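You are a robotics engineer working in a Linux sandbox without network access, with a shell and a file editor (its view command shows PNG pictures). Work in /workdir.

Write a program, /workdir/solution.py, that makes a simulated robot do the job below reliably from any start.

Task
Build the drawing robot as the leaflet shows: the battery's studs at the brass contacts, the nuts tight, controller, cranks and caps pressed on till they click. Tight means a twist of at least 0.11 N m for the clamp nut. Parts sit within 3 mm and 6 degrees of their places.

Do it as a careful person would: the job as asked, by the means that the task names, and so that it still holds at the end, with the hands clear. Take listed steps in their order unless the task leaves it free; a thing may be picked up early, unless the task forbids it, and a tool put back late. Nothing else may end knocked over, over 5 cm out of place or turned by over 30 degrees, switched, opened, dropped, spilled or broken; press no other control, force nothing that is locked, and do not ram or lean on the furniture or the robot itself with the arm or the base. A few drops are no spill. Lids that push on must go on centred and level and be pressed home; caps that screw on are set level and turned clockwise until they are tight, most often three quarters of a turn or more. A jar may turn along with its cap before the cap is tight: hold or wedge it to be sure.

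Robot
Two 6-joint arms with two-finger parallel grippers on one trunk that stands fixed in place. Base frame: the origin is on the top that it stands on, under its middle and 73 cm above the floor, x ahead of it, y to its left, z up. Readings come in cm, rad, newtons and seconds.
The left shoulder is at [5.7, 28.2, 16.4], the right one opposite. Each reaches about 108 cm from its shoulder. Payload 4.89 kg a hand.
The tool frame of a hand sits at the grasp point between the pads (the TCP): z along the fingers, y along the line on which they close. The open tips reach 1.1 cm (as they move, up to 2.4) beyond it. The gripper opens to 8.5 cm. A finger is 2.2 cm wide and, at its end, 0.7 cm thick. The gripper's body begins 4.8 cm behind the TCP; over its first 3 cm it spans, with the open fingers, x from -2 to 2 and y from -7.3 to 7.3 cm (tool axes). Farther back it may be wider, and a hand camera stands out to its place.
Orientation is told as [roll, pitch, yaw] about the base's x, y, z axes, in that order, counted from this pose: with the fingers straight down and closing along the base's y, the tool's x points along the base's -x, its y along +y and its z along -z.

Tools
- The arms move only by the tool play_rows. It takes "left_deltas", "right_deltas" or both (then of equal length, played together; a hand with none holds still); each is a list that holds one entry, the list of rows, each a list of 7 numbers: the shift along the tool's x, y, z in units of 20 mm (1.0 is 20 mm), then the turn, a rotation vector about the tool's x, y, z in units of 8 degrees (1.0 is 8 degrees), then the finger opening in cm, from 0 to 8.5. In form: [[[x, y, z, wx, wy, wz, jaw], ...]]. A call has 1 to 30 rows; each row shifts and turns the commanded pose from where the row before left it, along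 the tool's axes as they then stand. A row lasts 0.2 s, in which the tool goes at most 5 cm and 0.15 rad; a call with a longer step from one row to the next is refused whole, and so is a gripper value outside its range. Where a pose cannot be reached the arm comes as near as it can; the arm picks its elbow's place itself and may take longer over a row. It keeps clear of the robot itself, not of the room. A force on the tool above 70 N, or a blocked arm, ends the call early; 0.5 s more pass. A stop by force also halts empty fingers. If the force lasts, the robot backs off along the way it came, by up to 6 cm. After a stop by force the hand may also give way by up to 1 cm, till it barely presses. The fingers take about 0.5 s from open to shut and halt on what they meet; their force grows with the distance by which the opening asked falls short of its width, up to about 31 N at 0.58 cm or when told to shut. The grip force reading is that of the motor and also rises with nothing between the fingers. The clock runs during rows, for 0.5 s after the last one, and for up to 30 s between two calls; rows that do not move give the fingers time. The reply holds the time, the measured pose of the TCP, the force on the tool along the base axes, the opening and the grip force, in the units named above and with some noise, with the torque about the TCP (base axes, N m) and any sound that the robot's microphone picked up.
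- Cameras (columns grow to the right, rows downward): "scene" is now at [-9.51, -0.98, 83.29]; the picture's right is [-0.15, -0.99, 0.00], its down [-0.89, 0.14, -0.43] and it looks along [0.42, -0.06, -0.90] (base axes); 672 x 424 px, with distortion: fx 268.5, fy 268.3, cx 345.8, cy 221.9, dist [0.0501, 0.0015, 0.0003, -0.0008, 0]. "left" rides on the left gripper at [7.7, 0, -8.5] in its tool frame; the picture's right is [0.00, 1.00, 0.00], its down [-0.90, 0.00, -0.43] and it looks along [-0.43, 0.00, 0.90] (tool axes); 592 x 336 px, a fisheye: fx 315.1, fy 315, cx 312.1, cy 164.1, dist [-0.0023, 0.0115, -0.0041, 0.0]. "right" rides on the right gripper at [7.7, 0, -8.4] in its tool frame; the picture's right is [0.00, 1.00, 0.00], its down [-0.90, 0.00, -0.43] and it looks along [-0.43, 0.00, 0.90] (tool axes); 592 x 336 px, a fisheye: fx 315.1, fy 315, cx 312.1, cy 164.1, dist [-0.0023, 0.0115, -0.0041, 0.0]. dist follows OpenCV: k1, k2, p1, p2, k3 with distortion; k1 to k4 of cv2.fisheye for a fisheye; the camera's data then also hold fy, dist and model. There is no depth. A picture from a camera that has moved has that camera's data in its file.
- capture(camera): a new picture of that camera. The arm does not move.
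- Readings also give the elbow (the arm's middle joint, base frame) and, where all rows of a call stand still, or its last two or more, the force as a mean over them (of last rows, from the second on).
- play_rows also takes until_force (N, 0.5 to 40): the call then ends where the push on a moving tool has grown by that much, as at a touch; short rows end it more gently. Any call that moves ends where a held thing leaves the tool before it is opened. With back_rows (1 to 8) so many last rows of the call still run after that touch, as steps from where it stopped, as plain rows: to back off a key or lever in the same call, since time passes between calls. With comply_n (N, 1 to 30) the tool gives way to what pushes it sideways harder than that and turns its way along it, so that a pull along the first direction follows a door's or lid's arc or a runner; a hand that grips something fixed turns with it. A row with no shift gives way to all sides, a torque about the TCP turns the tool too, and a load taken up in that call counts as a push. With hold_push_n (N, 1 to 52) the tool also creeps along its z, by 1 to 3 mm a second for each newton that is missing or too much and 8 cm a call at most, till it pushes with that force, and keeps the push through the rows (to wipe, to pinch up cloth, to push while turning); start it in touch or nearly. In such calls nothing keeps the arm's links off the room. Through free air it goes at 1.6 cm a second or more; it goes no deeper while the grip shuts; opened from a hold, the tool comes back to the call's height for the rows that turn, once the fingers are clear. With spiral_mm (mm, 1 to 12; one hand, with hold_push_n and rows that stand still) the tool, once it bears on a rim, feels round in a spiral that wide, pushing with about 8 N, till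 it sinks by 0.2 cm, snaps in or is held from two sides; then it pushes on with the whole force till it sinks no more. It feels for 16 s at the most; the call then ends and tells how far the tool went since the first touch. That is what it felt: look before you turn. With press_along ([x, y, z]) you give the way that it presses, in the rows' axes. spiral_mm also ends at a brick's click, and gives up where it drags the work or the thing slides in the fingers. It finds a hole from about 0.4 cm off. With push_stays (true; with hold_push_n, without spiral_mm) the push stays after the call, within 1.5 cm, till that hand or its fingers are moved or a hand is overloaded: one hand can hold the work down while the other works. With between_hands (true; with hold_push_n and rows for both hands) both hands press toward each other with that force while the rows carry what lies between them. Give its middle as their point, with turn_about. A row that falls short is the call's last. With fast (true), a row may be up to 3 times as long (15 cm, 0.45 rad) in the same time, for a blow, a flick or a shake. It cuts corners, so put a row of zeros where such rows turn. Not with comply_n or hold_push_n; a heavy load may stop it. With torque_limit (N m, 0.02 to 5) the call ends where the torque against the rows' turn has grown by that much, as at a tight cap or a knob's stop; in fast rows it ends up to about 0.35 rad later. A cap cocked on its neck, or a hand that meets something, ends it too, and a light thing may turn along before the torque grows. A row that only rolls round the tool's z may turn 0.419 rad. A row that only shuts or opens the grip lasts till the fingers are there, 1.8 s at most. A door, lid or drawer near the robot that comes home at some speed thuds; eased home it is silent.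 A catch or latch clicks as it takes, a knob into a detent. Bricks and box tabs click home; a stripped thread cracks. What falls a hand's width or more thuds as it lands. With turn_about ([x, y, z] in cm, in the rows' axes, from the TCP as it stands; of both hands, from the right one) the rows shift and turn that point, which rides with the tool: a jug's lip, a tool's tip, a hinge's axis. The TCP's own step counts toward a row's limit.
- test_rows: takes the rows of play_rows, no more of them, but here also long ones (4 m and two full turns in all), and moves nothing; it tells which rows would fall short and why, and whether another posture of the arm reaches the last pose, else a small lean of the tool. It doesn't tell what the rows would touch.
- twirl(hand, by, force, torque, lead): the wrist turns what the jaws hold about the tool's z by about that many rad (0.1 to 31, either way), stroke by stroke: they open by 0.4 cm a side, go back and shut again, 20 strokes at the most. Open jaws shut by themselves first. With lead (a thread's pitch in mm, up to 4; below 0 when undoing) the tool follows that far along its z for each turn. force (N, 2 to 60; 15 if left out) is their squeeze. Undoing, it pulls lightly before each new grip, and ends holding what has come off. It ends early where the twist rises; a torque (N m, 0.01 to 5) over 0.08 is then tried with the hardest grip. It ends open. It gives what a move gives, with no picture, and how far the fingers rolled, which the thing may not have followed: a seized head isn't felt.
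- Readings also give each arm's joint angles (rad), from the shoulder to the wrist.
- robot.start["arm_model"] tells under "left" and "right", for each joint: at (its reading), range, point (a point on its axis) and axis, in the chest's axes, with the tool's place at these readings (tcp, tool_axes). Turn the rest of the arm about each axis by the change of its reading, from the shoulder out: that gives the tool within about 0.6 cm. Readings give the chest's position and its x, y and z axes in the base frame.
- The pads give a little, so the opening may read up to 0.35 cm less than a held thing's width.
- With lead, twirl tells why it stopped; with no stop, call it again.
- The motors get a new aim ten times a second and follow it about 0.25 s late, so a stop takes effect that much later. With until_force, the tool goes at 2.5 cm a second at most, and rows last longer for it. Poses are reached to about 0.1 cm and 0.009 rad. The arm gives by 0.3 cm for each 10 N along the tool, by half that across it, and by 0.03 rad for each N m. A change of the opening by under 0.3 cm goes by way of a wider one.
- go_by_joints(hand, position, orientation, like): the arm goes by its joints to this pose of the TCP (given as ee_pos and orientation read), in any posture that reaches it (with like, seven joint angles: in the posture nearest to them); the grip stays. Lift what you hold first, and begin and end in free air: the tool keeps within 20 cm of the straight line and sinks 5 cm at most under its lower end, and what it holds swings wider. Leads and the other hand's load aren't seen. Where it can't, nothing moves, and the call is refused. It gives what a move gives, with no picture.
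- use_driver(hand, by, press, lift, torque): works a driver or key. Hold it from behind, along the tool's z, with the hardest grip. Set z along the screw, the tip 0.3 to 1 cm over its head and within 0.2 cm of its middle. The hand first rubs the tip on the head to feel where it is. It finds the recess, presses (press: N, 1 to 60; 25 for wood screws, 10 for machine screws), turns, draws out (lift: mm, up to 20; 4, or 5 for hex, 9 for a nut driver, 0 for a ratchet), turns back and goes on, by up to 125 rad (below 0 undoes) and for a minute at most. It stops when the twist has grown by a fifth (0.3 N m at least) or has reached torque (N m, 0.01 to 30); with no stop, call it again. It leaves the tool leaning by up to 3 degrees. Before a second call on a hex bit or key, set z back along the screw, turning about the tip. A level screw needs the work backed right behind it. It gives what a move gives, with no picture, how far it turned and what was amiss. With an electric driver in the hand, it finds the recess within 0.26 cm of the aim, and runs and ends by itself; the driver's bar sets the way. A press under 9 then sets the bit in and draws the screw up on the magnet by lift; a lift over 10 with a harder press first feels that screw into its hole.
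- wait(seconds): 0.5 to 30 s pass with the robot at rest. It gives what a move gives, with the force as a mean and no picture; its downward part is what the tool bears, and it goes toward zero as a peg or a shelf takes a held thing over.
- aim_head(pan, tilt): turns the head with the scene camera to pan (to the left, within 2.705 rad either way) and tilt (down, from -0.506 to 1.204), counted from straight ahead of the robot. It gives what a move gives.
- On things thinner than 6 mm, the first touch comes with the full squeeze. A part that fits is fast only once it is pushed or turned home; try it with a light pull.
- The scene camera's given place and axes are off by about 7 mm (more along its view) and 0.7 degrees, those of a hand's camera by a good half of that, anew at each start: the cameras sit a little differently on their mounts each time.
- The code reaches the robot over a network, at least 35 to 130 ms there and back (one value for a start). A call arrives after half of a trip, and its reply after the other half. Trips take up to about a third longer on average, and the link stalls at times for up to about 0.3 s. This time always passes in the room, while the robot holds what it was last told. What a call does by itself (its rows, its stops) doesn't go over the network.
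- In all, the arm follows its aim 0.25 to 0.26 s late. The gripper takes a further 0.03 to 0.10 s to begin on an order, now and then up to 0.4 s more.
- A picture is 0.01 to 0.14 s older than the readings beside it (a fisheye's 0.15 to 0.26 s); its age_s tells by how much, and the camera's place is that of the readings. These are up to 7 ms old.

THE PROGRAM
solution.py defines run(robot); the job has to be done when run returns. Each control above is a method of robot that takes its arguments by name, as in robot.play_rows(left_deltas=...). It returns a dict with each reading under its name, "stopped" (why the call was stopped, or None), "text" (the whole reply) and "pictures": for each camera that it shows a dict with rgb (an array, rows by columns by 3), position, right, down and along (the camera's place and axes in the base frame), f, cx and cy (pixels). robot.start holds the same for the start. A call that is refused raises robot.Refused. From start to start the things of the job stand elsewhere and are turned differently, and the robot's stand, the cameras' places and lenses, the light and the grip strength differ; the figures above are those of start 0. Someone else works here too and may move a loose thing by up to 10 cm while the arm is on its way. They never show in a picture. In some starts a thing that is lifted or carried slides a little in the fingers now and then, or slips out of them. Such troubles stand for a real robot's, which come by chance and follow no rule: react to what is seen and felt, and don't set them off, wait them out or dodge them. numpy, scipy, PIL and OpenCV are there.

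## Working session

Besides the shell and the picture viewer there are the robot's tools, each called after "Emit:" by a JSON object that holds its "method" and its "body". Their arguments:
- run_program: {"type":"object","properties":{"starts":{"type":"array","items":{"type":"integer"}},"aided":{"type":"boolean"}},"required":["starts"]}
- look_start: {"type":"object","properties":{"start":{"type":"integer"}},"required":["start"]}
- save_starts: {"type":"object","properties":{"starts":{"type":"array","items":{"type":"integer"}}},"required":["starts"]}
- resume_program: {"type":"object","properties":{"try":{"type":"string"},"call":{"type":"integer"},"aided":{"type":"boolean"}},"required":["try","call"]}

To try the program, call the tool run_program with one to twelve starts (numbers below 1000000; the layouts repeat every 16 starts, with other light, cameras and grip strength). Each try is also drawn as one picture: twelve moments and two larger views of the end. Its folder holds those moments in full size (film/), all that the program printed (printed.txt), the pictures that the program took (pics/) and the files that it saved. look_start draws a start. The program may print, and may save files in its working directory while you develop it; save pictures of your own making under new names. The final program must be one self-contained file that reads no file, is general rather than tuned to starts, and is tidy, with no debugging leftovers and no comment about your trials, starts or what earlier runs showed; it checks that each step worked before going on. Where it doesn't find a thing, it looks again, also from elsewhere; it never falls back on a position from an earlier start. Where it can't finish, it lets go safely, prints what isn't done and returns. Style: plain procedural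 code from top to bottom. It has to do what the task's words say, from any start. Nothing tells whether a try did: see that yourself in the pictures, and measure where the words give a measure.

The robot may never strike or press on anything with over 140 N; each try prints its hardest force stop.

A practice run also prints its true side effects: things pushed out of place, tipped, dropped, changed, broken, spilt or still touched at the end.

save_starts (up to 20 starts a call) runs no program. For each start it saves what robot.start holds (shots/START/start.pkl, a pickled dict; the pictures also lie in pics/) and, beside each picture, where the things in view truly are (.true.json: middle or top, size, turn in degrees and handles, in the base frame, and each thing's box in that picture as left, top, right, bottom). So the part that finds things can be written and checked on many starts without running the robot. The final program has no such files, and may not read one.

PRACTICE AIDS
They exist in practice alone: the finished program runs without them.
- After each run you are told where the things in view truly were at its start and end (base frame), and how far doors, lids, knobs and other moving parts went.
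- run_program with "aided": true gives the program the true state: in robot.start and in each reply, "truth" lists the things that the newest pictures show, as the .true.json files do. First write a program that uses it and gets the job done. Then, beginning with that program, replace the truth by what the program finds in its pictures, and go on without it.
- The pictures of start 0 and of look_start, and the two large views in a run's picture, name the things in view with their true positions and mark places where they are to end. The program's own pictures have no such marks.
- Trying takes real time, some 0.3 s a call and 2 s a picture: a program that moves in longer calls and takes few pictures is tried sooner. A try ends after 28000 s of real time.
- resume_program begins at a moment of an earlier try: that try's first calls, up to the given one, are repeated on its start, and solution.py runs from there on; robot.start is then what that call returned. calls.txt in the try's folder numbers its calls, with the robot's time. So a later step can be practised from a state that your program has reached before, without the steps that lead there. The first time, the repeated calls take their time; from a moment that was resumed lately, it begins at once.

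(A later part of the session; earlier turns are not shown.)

```bash
cd /workdir; sed -n 381,730p src/p4_job.py
```

```text
        play(line(tool(), before))
    note('!!!! not gripped')  #D
    forget(name)
    return False


def let_go():
    S.world[S.held], S.held = held_pose(), None
    set_jaw(reading('opening') + 0.6)
    clear = shifted(tool(), 3 * way_out(tool()[:3, 1]) * [1, 1, 0.3 if abs(tool()[2, 1]) > 0.6 else 1])
    play(line(tool(), clear) + line(clear, raised(clear, S.jaw)))


def set_down(name):
    """Lays the held part on a free spot of the mat, from which it can be gripped straight."""
    body, opening = apply(S.grip, surface(name)), reading('opening')
    up = attitude(body, S.grip[:3, 2], opening)[1]
    level = Rotation.align_vectors([UP], [tool()[:3, :3] @ up])[0].as_matrix() @ tool()[:3, :3]
    foot, mat, options = apply(mirror(S.hand), S.foot), S.world['mat'], []
    spots = [apply(mat, (x, y, 0)) for x in np.r_[-34:-13:2.5, 14:35:2.5] for y in np.linspace(-11, 11, 9)]
    for turn, spot in product(np.radians(range(-150, 181, 30)), [spot for spot in spots if room([spot], ['mat']) > 1.5]):
        R = rz(turn) @ level
        M = pose(R, spot - R @ body.mean(0) * [1, 1, 0] - UP * (body @ up).min())
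        if joints_for(M) is not None and (np.abs(apply(inv(mat) @ M, body)[:, :2]) < MAT_HALF - 2).all():
            options.append((abs(norm((foot - spot)[:2]) - 55) + 6 * abs(turn) + 0.3 * gap(M, tool()), M))
    for clear, (_, M) in product((3.5, 2.2, 1.2), sorted(options, key=lambda o: o[0])):
        hand = hand_points(min(opening + 2 * clear, 8.5))
        if room(apply(M, body), ['mat']) < clear or room(apply(M, hand), ['mat']) < clear / 3.5:
            continue
        if wrist_clear(M) and travel(raised(M, opening), None, [M]) and holding():
            lower(tool()[2, 3] - M[2, 3] + 2, 3)
            note('set down', name, 'lean %.0f' % np.degrees(np.arccos(min(1, -M[2, 2]))), 'tilt %.0f' % np.degrees(np.arccos(min(1, held_pose()[2, 2]))), 'z', tool()[2, 3] - M[2, 3], in_kit(held_pose()))  #D
            if holding():
                let_go()
                forget(name, S.world[name][2, 2] < 0.99 or name == 'pen')
        if not holding():
            return
    raise RuntimeError(f'there is no free spot for the {name}')


# ---------------------------------------------------------------- fitting

def height_over(goal):
    return held_pose()[2, 3] - goal[2, 3]


def seated(goal, lead):
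    return height_over(goal) < np.clip(0.55 * lead, 0.25, 0.5)


def feel_for_hole(force):
    """Lets the robot feel round for the hole and push the part in."""
    play([tool()] * 2, hold_push_n=force, spiral_mm=4, press_along=[float(v) for v in -tool()[2, :3]])


def drop_in(goal, lead):
    """For parts that only have to slide into a frame or over the studs."""
    lower(lead + 0.9, 3)
    status('touch', goal)  #D
    if holding() and not seated(goal, 0.7 * lead):
        feel_for_hole(8)
        status('felt', goal)  #D
        if height_over(goal) > 0.15:
            lower(height_over(goal) + 0.3, 6, 0.25)
            status('down', goal)  #D
    return seated(goal, lead)


def press_on(goal, lead):
    """For parts that click."""
    lower(lead + 0.9, 3, 0.25)
    status('touch', goal)  #D
    for push in (lambda: lower(lead + 0.9, 11, 0.15), lambda: feel_for_hole(25), lambda: lower(lead + 1.5, 32, 0.15)):
        if holding() and 'snap' not in S.heard:
            push()
            status('pushed', goal)  #D
    if holding() and 'snap' in S.heard:
        lower(lead + 0.6, 6, 0.2)
        status('home', goal)  #D
    return 'snap' in S.heard


def screw_on(goal, lead):
    """Sets a nut on its stud and turns it until it is tight. One that jams before it is down is undone again."""
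    lower(lead + 0.9, 3, 0.25)
    status('touch', goal)  #D
    feel_for_hole(6)
    status('felt', goal)  #D
    if not holding() or norm((held_pose() - goal)[:2, 3]) > 0.45:
        return False
    start, turned = tool()[2, 3], 0.0
    while turned < 60 and holding():
        S.reply = S.robot.twirl(hand=S.hand, by=24.0, force=15, torque=0.25, lead=0.8)
        status('twirl', goal)  #D
        turned += max(1.0, float(S.reply.get('fingers rolled', 0)))
        if 'torque asked for' in S.reply['text']:
            note('turned', turned, start - tool()[2, 3])  #D
            if turned > 20:
                return True
            S.reply = S.robot.twirl(hand=S.hand, by=-turned - 6, force=15, lead=-0.8)
            break
    set_jaw(0)
    return False


def hop_in(over, under, point):
    """Moves the held part from just over a peg or hole onto it; while it lands on the rim, tries again a little aside.

    point, in the tool's frame, is the spot of the part that has to find the peg or hole."""
    ring = [r * np.array([np.cos(a), np.sin(a), 0]) for r, n in ((0, 2), (0.13, 6), (0.26, 10)) for a in np.arange(n) * 2.4]
    for miss in ring:
        settle(shifted(over, miss), point, 0.06)
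        start = tool()
        touched = play(line(start, under @ inv(over) @ start, 0.15), until_force=2.5)
        note('  hop', miss.round(2), touched, (apply(tool(), point) - apply(under, point)).round(2), reading('contact_force'), reading('wrist_torque'))  #D
        if not holding():
            return False
        if not touched or (apply(tool(), point) - apply(under, point))[2] < 0.15:
            return True
        play(line(tool(), start))
    return False


def thread_on(goal, lead):
    """For the spacer and the pen, which have little play."""
    over = shifted(goal, UP * (lead + 0.35)) @ inv(S.grip)
    if not hop_in(over, shifted(over, -UP * (2.0 if S.held == 'pen' else 1.3)), S.grip[:3, 3]):
        return False
    play(line(tool(), shifted(tool(), -UP * (height_over(goal) + 0.3)), 0.3), until_force=4, comply_n=2)
    status('down', goal)  #D
    return height_over(goal) < 0.7


def press_cap_on(goal, lead):
    """Sets a cap on its pin and presses it; if the pads cannot press it hard enough, the shut finger tips do."""
    over = shifted(goal, UP * (lead + 0.35)) @ inv(S.grip)
    if not hop_in(over, shifted(over, -0.85 * UP), S.grip[:3, 3]):
        return False
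    lower(height_over(goal) + 0.6, 10, 0.15)
    status('pushed', goal)  #D
    if holding() and 'snap' not in S.heard:
        name, R = S.held, tool()[:3, :3]
        let_go()
        M = pose(R, apply(goal, (0, 0, 3.6)) - R[:, 2] * finger_reach(0.6))
        S.jaw = 0.6
        play(line(tool(), M) + [M] * 2)
        for force in (12, 20):
            if 'snap' not in S.heard:
                lower(tool()[2, 3] - M[2, 3] + 3.3, force, 0.2)
                note('   thumb', force, (tool()[:3, 3] - M[:3, 3]).round(2) + 2.3 * UP, reading('contact_force'))  #D
        play(line(tool(), raised(shifted(tool(), 3 * UP), S.jaw)))
        if 'snap' not in S.heard:
            forget(name)
    return 'snap' in S.heard


def hang_link(goal, lead):
    """Tilts the link to put its large eye on the loose carriage first, and then its small eye on the pin."""
    pin_top, neck_top = goal[2, 3] + 1.9, S.world['carriage'][2, 3] + 6
    to_large_eye, foot = pose(p=(LINK, 0, 0)), pin(S.held.split()[0])
    large, small = apply(S.grip, (LINK, 0, 0)), S.grip[:3, 3]

    def tilted(z_large, z_small):
        eye = shifted(goal @ to_large_eye, UP * (z_large - goal[2, 3]))
        return eye @ pose(ry((z_small - z_large) / LINK)) @ inv(to_large_eye) @ inv(S.grip)

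    if not hop_in(tilted(neck_top + 0.4, pin_top + 1.1), tilted(neck_top - 0.5, pin_top + 0.25), large):
        return False
    way = (apply(tool(), large) - foot)[:2]
    aim = pose(p=foot) @ flat(0, 0, 0, wrap(np.arctan2(way[1], way[0]) - yaw_of(goal))) @ pose(p=-foot)
    over, under = tilted(neck_top - 0.5, pin_top + 0.25), tilted(neck_top - 0.65, pin_top - 0.5)
    over, under = (aim @ shifted(M, (foot - apply(M, small)) * [1, 1, 0]) for M in (over, under))
    if not hop_in(over, under, small):
        return False
    P = held_pose()
    play(line(tool(), flat(*P[:2, 3], goal[2, 3] + 0.4, yaw_of(P)) @ inv(S.grip), 0.15), until_force=4)
    status('level', goal)  #D
    lower(height_over(goal) + 0.3, 4, 0.25)
    status('down', goal)  #D
    return height_over(goal) < 0.7


def fit_part(name, fussy):
    """Carries the held part to its place, fits it and lets it go. Returns whether it went home.

    With fussy, a part that has slid far in the fingers is not tried, so that it can be gripped afresh."""
    lead = place_of(name)[1]
    for goal in islice(placings(name, S.grip, -0.15), 8):
        M = goal @ inv(S.grip)
        if travel(raised(shifted(M, UP * (lead + 1.2)), PARTS[name].width), None, [M]) or not holding():
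            break
    else:
        note('!!!! no way')  #D
        return False
    checkpoint(name + ' over')  #D
    method = {'nut': screw_on, 'link': hang_link, 'pen': thread_on, 'spacer': thread_on, 'cap': press_cap_on,
              'controller': press_on, 'crank': press_on}.get(name.split()[-1], drop_in)
    for turn in (0,) if method in (hang_link, press_cap_on) or name == 'spacer' else (0, 0.012, -0.012):
        share, slid = measure_grip(look()) if holding() else (1, False)
        if share < 0.4 and reachable(shifted(tool(), 5 * UP)) is not None:
            play(line(tool(), shifted(tool(), 5 * UP), 2.5))
            share, slid = measure_grip(look()) if holding() else (1, False)
        if not holding() or slid and fussy:
            break
        S.heard, M = '', shifted(goal @ flat(0, 0, 0, turn) @ inv(S.grip), UP * (lead + 0.35))
        if method is not hang_link and descend_to(M):
            settle(M, S.grip[:3, 3], 0.07)
        if holding() and method(goal, lead):
            if holding():
                let_go()
            S.world.setdefault(name, goal)
            return True
        note('!!!! not home')  #D
        if holding():
            play(line(tool(), shifted(M, 0.9 * UP), 0.5), until_force=12)
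    return False


def views_round(point):
    """Pictures of a point on the base from where the hand is and from two sides."""
    S.jaw = 5
    play([tool()] * 2)
    views, ahead = [look()], np.degrees(yaw_of(tool())) + 45
    for bearings in ((0, 15, -15, 180), (90, 75, 105, 270)):
        views.append(look_at(point + 2 * UP, 17, (58,), ahead + np.array(bearings)) or look_at(point + 2 * UP, 22, (62,), ahead + np.array(bearings)))
    return [view for view in views if view]


def check_part(name):
    """Looks whether a part that was let go is in its place, and notes where exactly. A click or a tight thread
    has already told as much."""
    goal, was, kind = place_of(name)[0], S.world[name], name.split()[-1]
    views = views_round(was[:3, 3])
    M, share = fit(views, name, flat(*was[:2, 3], goal[2, 3], yaw_of(was)), (0.3, 0.3, 0, 0, 0, 0.05 * (PARTS[name].alike > 0)))
    F, share2 = fit(views, name, M, (0.3, 0.3, 0.3, 0.05, 0.05, 0.05 * (PARTS[name].alike > 0)))  #D
    note('placed', name, len(views), '%.2f' % share, in_kit(M), 'gap %.2f' % gap(M, goal), 'free %.2f dz %.2f tilt %.1f' % (share2, apply(F, middle_of(name))[2] - apply(M, middle_of(name))[2], np.degrees(np.arccos(min(1, F[2, 2])))), truth_gap(name, M))  #D
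    if kind in ('controller', 'nut', 'crank', 'cap'):
        S.world[name] = M if kind == 'crank' and share > 0.35 else goal
        return True
    if share < 0.4:
        forget(name)
        search(name)
        M = S.world[name]
    S.world[name] = flat(*M[:2, 3], goal[2, 3], yaw_of(M)) if kind in ('carriage', 'link') else goal
    coupled = kind != 'link' or gap(M @ flat(LINK, 0, 0), follow_carriage(views)) < 0.5
    if coupled and gap(M, goal) < 0.45 and M[2, 2] > 0.995 and abs(M[2, 3] - goal[2, 3]) < 0.35:
        return True
    note('!!!! not in place')  #D
    forget(name)
    return False


def follow_carriage(views):
    """Notes where the carriage stands now."""
    M, share = fit(views, 'carriage', S.world['carriage'], (0.5, 0.5, 0, 0, 0, 0), (16, 9, 5, 3, 2))
    note('  carriage', '%.2f' % share, in_kit(M), truth_gap('carriage', M))  #D
    if share > 0.4:
        S.world['carriage'] = M
    return S.world['carriage']


# ---------------------------------------------------------------- the job

def learn_kit():
    locate_kit()
    choose_arm()
    spot_parts(calibrate(), PARTS)
    survey(PARTS)
    nuts = [name for name in PARTS if 'nut' in name and name in S.world]
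    S.world.update(zip(nuts, sorted((S.world[name] for name in nuts), key=lambda M: gap(M, place_of('first nut')[0]))))


def mount_part(name):
    """Finds, takes, fits and checks one part, and starts over from wherever the part is when something fails."""
    tried = False
    for attempt in range(14):
        S.fallen = S.fallen or attempt > 3
        if not S.fallen:
            survey([name])
        if name not in S.world:
            search(name)
        standing = S.world[name][2, 2] > 0.999 and abs(S.world[name][2, 3] - MAT_TOP) < 0.01
        if tried and standing and 'link' in name:
            tried = False
            if 'orange' in name:
                follow_carriage(views_round(S.world['carriage'][:3, 3]))
            elif not check_part('carriage'):
                mount_part('carriage')
        if pick(name) if standing else pick_anyhow(name):
            tried = True
            if fit_part(name, attempt < 8 and name != 'pen') and check_part(name):
                return
        if holding():
            set_down(name)
    raise RuntimeError(f'the {name} could not be fitted')


def centre_pen():
    """The linkage has some play. Two pinches at right angles bring the pen to the middle of the tile."""
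    middle = shifted(place_of('tile')[0], 1.2 * UP)
    for turn in (0, np.pi / 2):
        pinches = [middle @ pose(rz(turn + half) @ DOWN, (0, 0, 6.7 + finger_reach(1))) for half in (0, np.pi)]
        for M in sorted(filter(wrist_clear, pinches), key=lambda M: np.abs(joints_for(M) - joints()).max()):
            if travel(shifted(M, 4 * UP), 3, [M]) and descend_to(M):
                settle(M, (0, 0, 2), 0.05)
                set_jaw(0)
                note('pinch', reading('opening'), reading('contact_force'), (inv(M) @ tool())[:3, 3].round(2))  #D
                set_jaw(3)
                play(line(tool(), shifted(tool(), 4 * UP)))
                break
    if gap(follow_carriage(views_round(middle[:3, 3])), middle) > 0.3:
        print('The pen stands more than 3 mm off the middle of the tile.')


def withdraw():
    """Lays down what the hand still holds and takes the hand up, clear of everything."""
    if holding():
        try:
            set_down(S.held)
        except RuntimeError:
            lower(tool()[2, 3] - MAT_TOP, 3)
            let_go()
    play(list(takewhile(lambda M: reachable(M, 0) is not None, line(tool(), raised(tool(), S.jaw, 20), 2))))


def run(robot):
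    S.robot, S.reply, S.mount, S.world, S.done = robot, robot.start, np.eye(4), {}, []
    S.hand, S.held, S.jaw, S.heard, S.last_seen, S.fallen = None, None, 8.5, '', None, False
    resumed = dev_begin()  #D
    if 'main_experiment' in globals(): return main_experiment()  #D
    try:
        if not resumed: learn_kit()  #D
        learn_kit()  #F
        for name in PARTS:
            if name in S.done: continue  #D
            checkpoint(name)  #D
            S.last_seen, S.fallen = None, False
            mount_part(name)
            S.done.append(name)
            if name == STOP_AFTER: break  #D
        checkpoint('centre')  #D
        centre_pen()
    except Exception as trouble:
        import traceback; traceback.print_exc(file=D.log)  #D
        print(f'Stopped: {trouble}. Not fitted: {", ".join(name for name in PARTS if name not in S.done)}.')
    if S.hand:
        withdraw()
    dev_end()  #D
```

```bash
cd /workdir; grep '!!!!\|search\|rescue\|set down\|####\|pinch' runs/022_start2[45]/log.txt | cut -d: -f2- | cut -c1-150 | tail -60; tail -22 runs/022_start19/log.txt | cut -c1-200; grep -n 'blue servo' -A0 runs/022_start22/log.txt | head -20 | cut -c1-200
```

```text
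281 659s #### DROP orange crank
281 659s !!!! LOST orange crank 0.0 [  7.39   3.86   6.25 -24.67]
293 672s search orange crank 3 0.378 [  13.79    2.11    0.02 -170.65] [(0.38, 0), (0.37, 10), (0.36, 180), (0.34, 170)] T[ 1.1  1.6 -1. ] y44 t0
302 686s search orange crank 3 0.826 [ 10.64   3.21  -0.89 -26.14] [(0.83, 0), (0.79, 180), (0.78, 0), (0.76, 179)] T[-0.1 -0.1 -0. ] y44 t0
336 733s #### DROP blue crank
336 733s !!!! LOST blue crank 0.0 [ -13.89    2.14    6.22 -155.24]
348 750s search blue crank 3 0.455 [-8.03  3.98  0.46 11.93] [(0.45, 90), (0.45, 68), (0.43, 180), (0.43, 100)] T[ -7.8 -11.1   0.1] y43 t0
357 763s search blue crank 3 0.913 [ -15.98    1.69   -0.89 -157.33] [(0.91, 0), (0.89, 180), (0.87, 0), (0.84, 179)] T[ 0.   0.2 -0. ] y43 t0
422 838s #### DROP carriage
422 838s !!!! LOST carriage 0.01 [ 12.06  -7.12   6.13 -38.09]
434 851s search carriage 3 0.962 [ 16.55  -7.62  -0.89 -12.56] [(0.96, 0), (0.96, 0), (0.92, 0), (0.92, 0)] T[0.1 0.  0. ] y44 t0
467 894s #### DROP blue link
467 894s !!!! LOST blue link 0.0 [-14.37   4.79   7.78 -55.9 ]
479 907s search blue link 3 0.876 [-17.47   6.15  -0.91 -62.61] [(0.88, 0), (0.84, 0), (0.65, 0), (0.52, 90)] T[ 0.1 -0.1  0. ] y-18 t0
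581 1029s search orange cap 3 1.047 [  8.3    1.24   0.02 132.39] [(1.05, 0), (1.04, 0), (1.0, 1), (1.0, 0)] T-
583 1040s rescue orange cap lean 30 roll 0 cam -0.5 w 1.59 3.19
591 1055s set down orange cap lean 30 tilt 0 z -0.046 [ 13.92  -2.82  -0.92 132.47]
605 1071s search orange cap 3 1.004 [13.94 -2.79 -0.9  10.86] [(1.0, 0), (1.0, 0), (0.97, 0), (0.97, 0)] T-
650 1129s search blue cap 3 0.925 [ -8.08   3.45  -0.   150.84] [(0.92, 0), (0.92, 0), (0.88, 1), (0.87, 3)] T[ 0.  -0.   0.1] y69 t0
51 69s #### LAID blue cap
62 86s #### LAID orange cap
66 92s !!!! not gripped 0.251
78 106s search tile 3 0.962 [15.33 -5.19 -0.86 -7.16] [(0.96, 0), (0.96, 0), (0.96, 0), (0.96, 0)] T[ 0.1  0.1 -0. ] y38 t0
135 181s #### DROP controller
135 181s !!!! LOST controller 0.0 [-6.49 -5.04  6.16 -0.17]
147 197s search controller 3 0.54 [-13.79  -5.91   0.58 171.05] [(0.54, 173), (0.51, 179), (0.5, 180), (0.5, 179)] T[-0.   0.1  0.1] y-144 t172
156 211s search controller 3 0.203 [  27.11    9.53   -0.87 -141.61] [(0.2, 0), (0.19, 0), (0.17, 44), (0.17, 0)] T[-17.9 -39.9  -0.2] y-144 t172
168 228s search controller 3 0.381 [-16.29   9.08   0.85  -2.37] [(0.38, 164), (0.37, 180), (0.37, 180), (0.37, 179)] T[12.2 -8.7 -0.2] y-144 t172
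180 246s search controller 3 0.223 [27.21 -8.93  1.48 80.65] [(0.22, 90), (0.22, 90), (0.2, 90), (0.2, 77)] T[-30.4 -26.4  -1.7] y-144 t172
196 271s search controller 3 0.247 [28.31 -8.41  6.08 73.16] [(0.25, 90), (0.23, 90), (0.21, 90), (0.2, 97)] T[-32.1 -27.5  -6.3] y-144 t172
213 293s rescue controller lean 70 roll -2 cam 0.939 w 2.6 4.2
220 310s set down controller lean 45 tilt 59 z 0.297 [-16.4   -7.58   1.38 168.49]
234 331s search controller 3 0.87 [-16.22  -6.65  -0.84 167.45] [(0.87, 0), (0.87, 0), (0.87, 0), (0.87, 0)] T[ 0.   0.  -0.1] y-148 t0
360 660s #### DROP second nut
360 660s !!!! LOST second nut 0.0 [19.74  9.39  6.32 -9.95]
372 677s search second nut 3 1.005 [  23.79   10.04   -0.85 -105.73] [(1.01, 0), (1.0, 0), (0.97, 2), (0.97, 2)] T[-0.  0. -0.] y47 t0
409 858s #### DROP orange crank
409 858s !!!! LOST orange crank 0.0 [  7.35   3.85   6.16 -24.92]
421 871s search orange crank 3 0.731 [ 11.3    2.73  -0.84 -24.3 ] [(0.73, 0), (0.69, 0), (0.52, 12), (0.51, 180)] T[-0.2  0.  -0.1] y46 t0
453 911s #### DROP blue crank
453 911s !!!! LOST blue crank 0.0 [  -7.35    3.76    6.24 -155.  ]
465 924s search blue crank 3 0.326 [-10.66   1.82   0.7   -9.36] [(0.33, 90), (0.32, 90), (0.32, 90), (0.32, 76)] T[-3.5 -5.1 -0.2] y45 t0
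474 939s search blue crank 3 0.871 [ -11.42    2.73   -0.84 -154.68] [(0.87, 0), (0.84, 180), (0.84, 2), (0.81, 178)] T[-0.   0.2 -0.1] y45 t0
529 1009s #### DROP carriage
529 1009s !!!! LOST carriage 0.0 [ 4.98 -6.3   6.19  9.41]
541 1022s search carriage 3 0.859 [ 10.53  -6.68   0.93 -77.8 ] [(0.86, 97), (0.86, 97), (0.86, 97), (0.79, 90)] T[-0.  0. -0.] y160 t98
543 1032s rescue carriage lean 30 roll -0 cam 0.5 w 2.493 4.093
550 1050s set down carriage lean 48 tilt 20 z -0.077 [ -15.11    2.69   -0.37 -147.9 ]
564 1069s search carriage 3 0.932 [-15.06   2.64  -0.79 -88.7 ] [(0.93, 0), (0.93, 0), (0.9, 0), (0.89, 0)] T[-0.   0.  -0.1] y60 t0
595 1109s #### DROP blue link
595 1109s !!!! LOST blue link 0.0 [-22.41   7.54   7.33 -69.43]
607 1125s search blue link 3 0.859 [-25.41   8.46  -0.88 -74.62] [(0.86, 0), (0.85, 0), (0.82, 180), (0.82, 0)] T[0. 0. 0.] y-30 t0
655 1183s #### DROP orange link
655 1183s !!!! LOST orange link 0.0 [ 23.29   5.77   6.25 -90.15]
668 1200s search orange link 3 0.926 [ 27.27   7.35  -0.88 -91.01] [(0.93, 0), (0.93, 0), (0.92, 0), (0.89, 179)] T[-0.  0.  0.] y-46 t0
790 1342s search orange cap 3 1.06 [ 8.24  2.97  0.1  37.37] [(1.06, 0), (1.06, 0), (1.02, 1), (1.02, 0)] T-
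792 1350s rescue orange cap lean 42 roll -0 cam 0.669 w 1.585 3.185
799 1365s set down orange cap lean 42 tilt 0 z 0.045 [14.02 -0.01 -0.83 37.59]
813 1379s search orange cap 3 1.004 [  14.03   -0.05   -0.85 -154.29] [(1.0, 0), (1.0, 0), (0.97, 0), (0.97, 0)] T-
856 1434s search blue cap 3 0.969 [-5.19  1.46  0.04 38.04] [(0.97, 0), (0.96, 0), (0.93, 0), (0.92, 0)] T[-0.   0.1  0. ] y165 t0
    search(name)
    ~~~~~~^^^^^^
  File "solution.py", line 1013, in search
    raise RuntimeError(f'the {name} was not found')
RuntimeError: the pen was not found
795 1327s END ['tile', 'battery', 'controller', 'orange servo', 'blue servo', 'bar', 'first nut', 'second nut', 'orange crank', 'blue crank', 'spacer', 'carriage', 'blue link', 'orange link']
798 1329s FINAL blue servo [-2.93  6.09  2.42] 1 tilt 0
798 1329s FINAL blue link [-3.71 -1.62  5.52] -46 tilt 0
798 1329s FINAL orange servo [3.15 6.09 2.42] 0 tilt 1
798 1329s FINAL orange link [ 4.07 -1.62  6.52] -134 tilt 0
798 1329s FINAL servo bar [-0.03  7.29  4.12] 0 tilt 0
798 1329s FINAL elbow spacer [8.1  2.7  5.42] 6 tilt 1
798 1329s FINAL drawing tile [ 0.04 -5.5   0.62] -180 tilt 0
798 1329s FINAL pen carriage [ 0.18 -5.65  4.22] -46 tilt 0
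798 1329s FINAL plotter pen [ 67.85 -70.2  -74.28] -103 tilt 90
798 1329s FINAL block battery [ 6.69 -5.08  0.92] 0 tilt 0
798 1329s FINAL plotter controller [-6.54 -5.15  0.82] 0 tilt 0
798 1329s FINAL clamp nut [-5.97  7.29  5.32] -50 tilt 0
798 1329s FINAL clamp nut [6.19 7.29 5.32] -11 tilt 0
798 1329s FINAL blue crank [-5.26  4.04  5.42] 1 tilt 0
798 1329s FINAL orange crank [5.49 4.04 5.92] -1 tilt 1
798 1329s FINAL blue elbow cap [-5.19  1.57  0.72] 60 tilt 0
13:22 29s spot blue servo 1.797 [-16.55   9.03  -0.88   0.59] T[ 0.1 -0.   0. ] y45 t0
--
98:235 320s == CHECKPOINT blue servo
99:237 322s grasp blue servo True lean 0 dir 91
--
103:244 331s == CHECKPOINT blue servo over
--
122:266 383s set down blue servo lean 0 tilt 0 z 0.539 [16.44 -8.11 -0.34 -0.37]
123:274 390s spot blue servo 1.742 [16.38 -8.25 -0.88 -2.18] T[0.1 0.  0. ] y43 t0
124:276 392s grasp blue servo True lean 0 dir 88
--
128:282 401s == CHECKPOINT blue servo over
--
133:298 422s placed blue servo 3 0.91 [-2.94  5.88  0.    0.92] gap 0.14 free 0.92 dz 0.04 tilt 1.2 T[0.  0.1 0. ] y46 t0
--
328:781 1335s END ['tile', 'battery', 'controller', 'orange servo', 'blue servo', 'bar', 'first nut', 'second nut', 'orange crank', 'blue crank', 'spacer', 'carriage', 'blue link', 'orange link', 'pen
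329:784 1337s FINAL blue servo [-2.93  5.98  2.42] 0 tilt 0
```

```bash
cd /workdir; awk '$1>=236 && $1<=300' runs/022_start22/log.txt | cut -c1-190; cat src/exp5.py
```

```text
237 322s grasp blue servo True lean 0 dir 91
238 322s measured 0.861 [-16.48   8.96  -0.88   0.16] T[ 0.1 -0.   0. ] y45 t0
241 328s closed 2.0 30.5 [-0.2, 0.6, -0.3]
242 328s grip 0.90 [-0.04 -0.04 -0.02] T[ 0.  0. -0.] y45 t0
244 331s == CHECKPOINT blue servo over
245 331s grip 0.83 [-0.   -0.01 -0.02] T[-0.  0.  0.] y45 t0
247 336s    touch off [-0.01  0.18  1.94] F [-0.7, 0.9, 0.1] T [0.01, 0.01, -0.01] jaw 2.0
248 336s    TEXT play_rows the right tool went since the first touch: [0.18, -0.13, -1.2] | stopped in row 2 (right hand): it sank and bears again, or is held from two sides; the commanded p
248 340s    felt off [ 0.04 -0.04  0.73] F [-0.6, -0.2, 0.6] T [0.02, 0.01, -0.01] jaw 2.0
249 341s    down off [ 0.04 -0.04  0.73] F [0.2, -0.5, 1.5] T [0.01, 0.04, 0.04] jaw 2.0
249 341s !!!! not home
251 342s grip 0.81 [ 0.12 -0.01  0.11] T[ 0.2 -0.1 -0.5] y44 t2
253 345s    touch off [0.06 0.05 1.5 ] F [-0.3, 1.0, -1.0] T [0.03, 0.05, 0.0] jaw 2.0
254 345s    TEXT play_rows the right tool went since the first touch: [-0.17, 0.0, -0.03]
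254 363s    felt off [-0.05  0.12  0.6 ] F [3.1, -3.1, 4.1] T [-0.06, -0.01, -0.07] jaw 2.0
255 365s    down off [-0.06  0.12  0.61] F [2.6, -1.2, 2.8] T [-0.01, -0.07, -0.07] jaw 2.0
255 365s !!!! not home
257 366s grip 0.78 [ 0.02 -0.    0.02] T[ 0.1 -0.  -0.5] y45 t1
260 369s    touch off [-0.02  0.04  1.6 ] F [-1.8, -0.8, 2.0] T [-0.04, 0.04, 0.02] jaw 2.0
261 369s    TEXT play_rows the right tool went since the first touch: [-0.08, 0.01, -1.04] | stopped in row 2 (right hand): it sank and bears again, or is held from two sides; the commanded 
261 373s    felt off [-0.02  0.14  0.54] F [0.2, 1.2, 1.1] T [0.01, 0.02, 0.05] jaw 2.0
262 374s    down off [-0.01  0.14  0.54] F [-0.2, 0.5, 0.8] T [-0.01, 0.05, 0.01] jaw 2.0
262 374s !!!! not home
266 383s set down blue servo lean 0 tilt 0 z 0.539 [16.44 -8.11 -0.34 -0.37]
274 390s spot blue servo 1.742 [16.38 -8.25 -0.88 -2.18] T[0.1 0.  0. ] y43 t0
276 392s grasp blue servo True lean 0 dir 88
277 392s measured 0.972 [16.36 -8.21 -0.88 -1.97] T[0.1 0.  0. ] y43 t0
279 397s closed 1.97 30.4 [0.1, -0.6, 1.3]
280 397s grip 0.90 [-0.04 -0.03 -0.05] T[ 0.1  0.  -0.1] y43 t0
282 401s == CHECKPOINT blue servo over
283 401s grip 0.86 [-0.02 -0.01 -0.02] T[ 0.  0. -0.] y44 t0
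287 407s    touch off [-0.01 -0.    1.13] F [0.3, 0.1, -0.2] T [0.01, 0.01, -0.02] jaw 1.97
288 407s    TEXT play_rows the right tool went since the first touch: [0.18, -0.04, 0.02] | stopped in row 2 (right hand): it sank and bears again, or is held from two sides; the commanded p
288 413s    felt off [ 0.07 -0.15  0.11] F [0.1, 0.6, 1.0] T [0.02, -0.01, -0.02] jaw 1.97
298 422s placed blue servo 3 0.91 [-2.94  5.88  0.    0.92] gap 0.14 free 0.92 dz 0.04 tilt 1.2 T[0.  0.1 0. ] y46 t0
298 422s == CHECKPOINT bar
300 427s grasp bar True lean 12 dir -180


# ---- rehearsal: small parts laid on the plate early, links and cranks dropped
_mount = mount_part
def lay(name, x, y):
    for _ in range(3):
        if name not in S.world: survey([name])
        if pick(name) or S.held: break
    for turn in np.radians(range(0, 360, 30)):
        M = S.world['base'] @ flat(x, y, 0, turn) @ inv(S.grip)
        if wrist_clear(M) and room(apply(M, hand_points(3)), ['mat']) > 0.1 and travel(raised(M, 2), None, [M]):
            lower(12, 3); let_go(); forget(name); note('#### LAID', name); return
def mount_part(name):
    k = int(abs(S.robot.start['pictures']['scene']['position'][0]) * 1000) % 3
    if name == 'tile':
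        lay('blue cap', *[(-8.3, 2.5), (-8.3, 0.5), (-5, 1.5)][k]); lay('orange cap', *[(8.3, 1), (6, 1), (8.4, 3)][k])
        S.last_seen, S.fallen = None, False
    if 'cap' in name: S.last_seen, S.fallen = S.world['base'][:3, 3], True
    _mount(name)


# ---- drop rehearsal
_travel = travel
DROPS = SimpleNamespace(rng=None, n={}, total=0)
def travel(goal, opening=None, then=()):
    if DROPS.rng is None: DROPS.rng = np.random.default_rng(int(abs(S.robot.start['pictures']['scene']['position'][0]) * 1000) + 1)
    r = DROPS.rng
    if S.held and not DROPS.n.get(S.held) and r.random() < RATE.get(S.held.split()[-1], 0.3):
        poses = route(goal, reading('opening'))
        if poses and len(poses) > 4 and can_follow(poses):
            DROPS.n[S.held] = 1
            k = int(r.integers(2, len(poses) - 1))
            if k > 3 and play(poses[:k - 3]): return False
            rows = rows_to(poses[max(0, k - 3):k + 2])
            for row in rows[-2:]: row[6] = min(8.5, reading('opening') + 2.5)
            S.reply = S.robot.play_rows(**{f'{S.hand}_deltas': [rows]})
            set_jaw(0)
            note('#### DROP', S.held)
            return False
    return _travel(goal, opening, then)
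RATE = {'link': 0.9, 'crank': 0.6, 'bar': 0.5, 'tile': 0.6, 'cap': 0, 'pen': 0.3, 'nut': 0.1, 'servo': 0.1}
```

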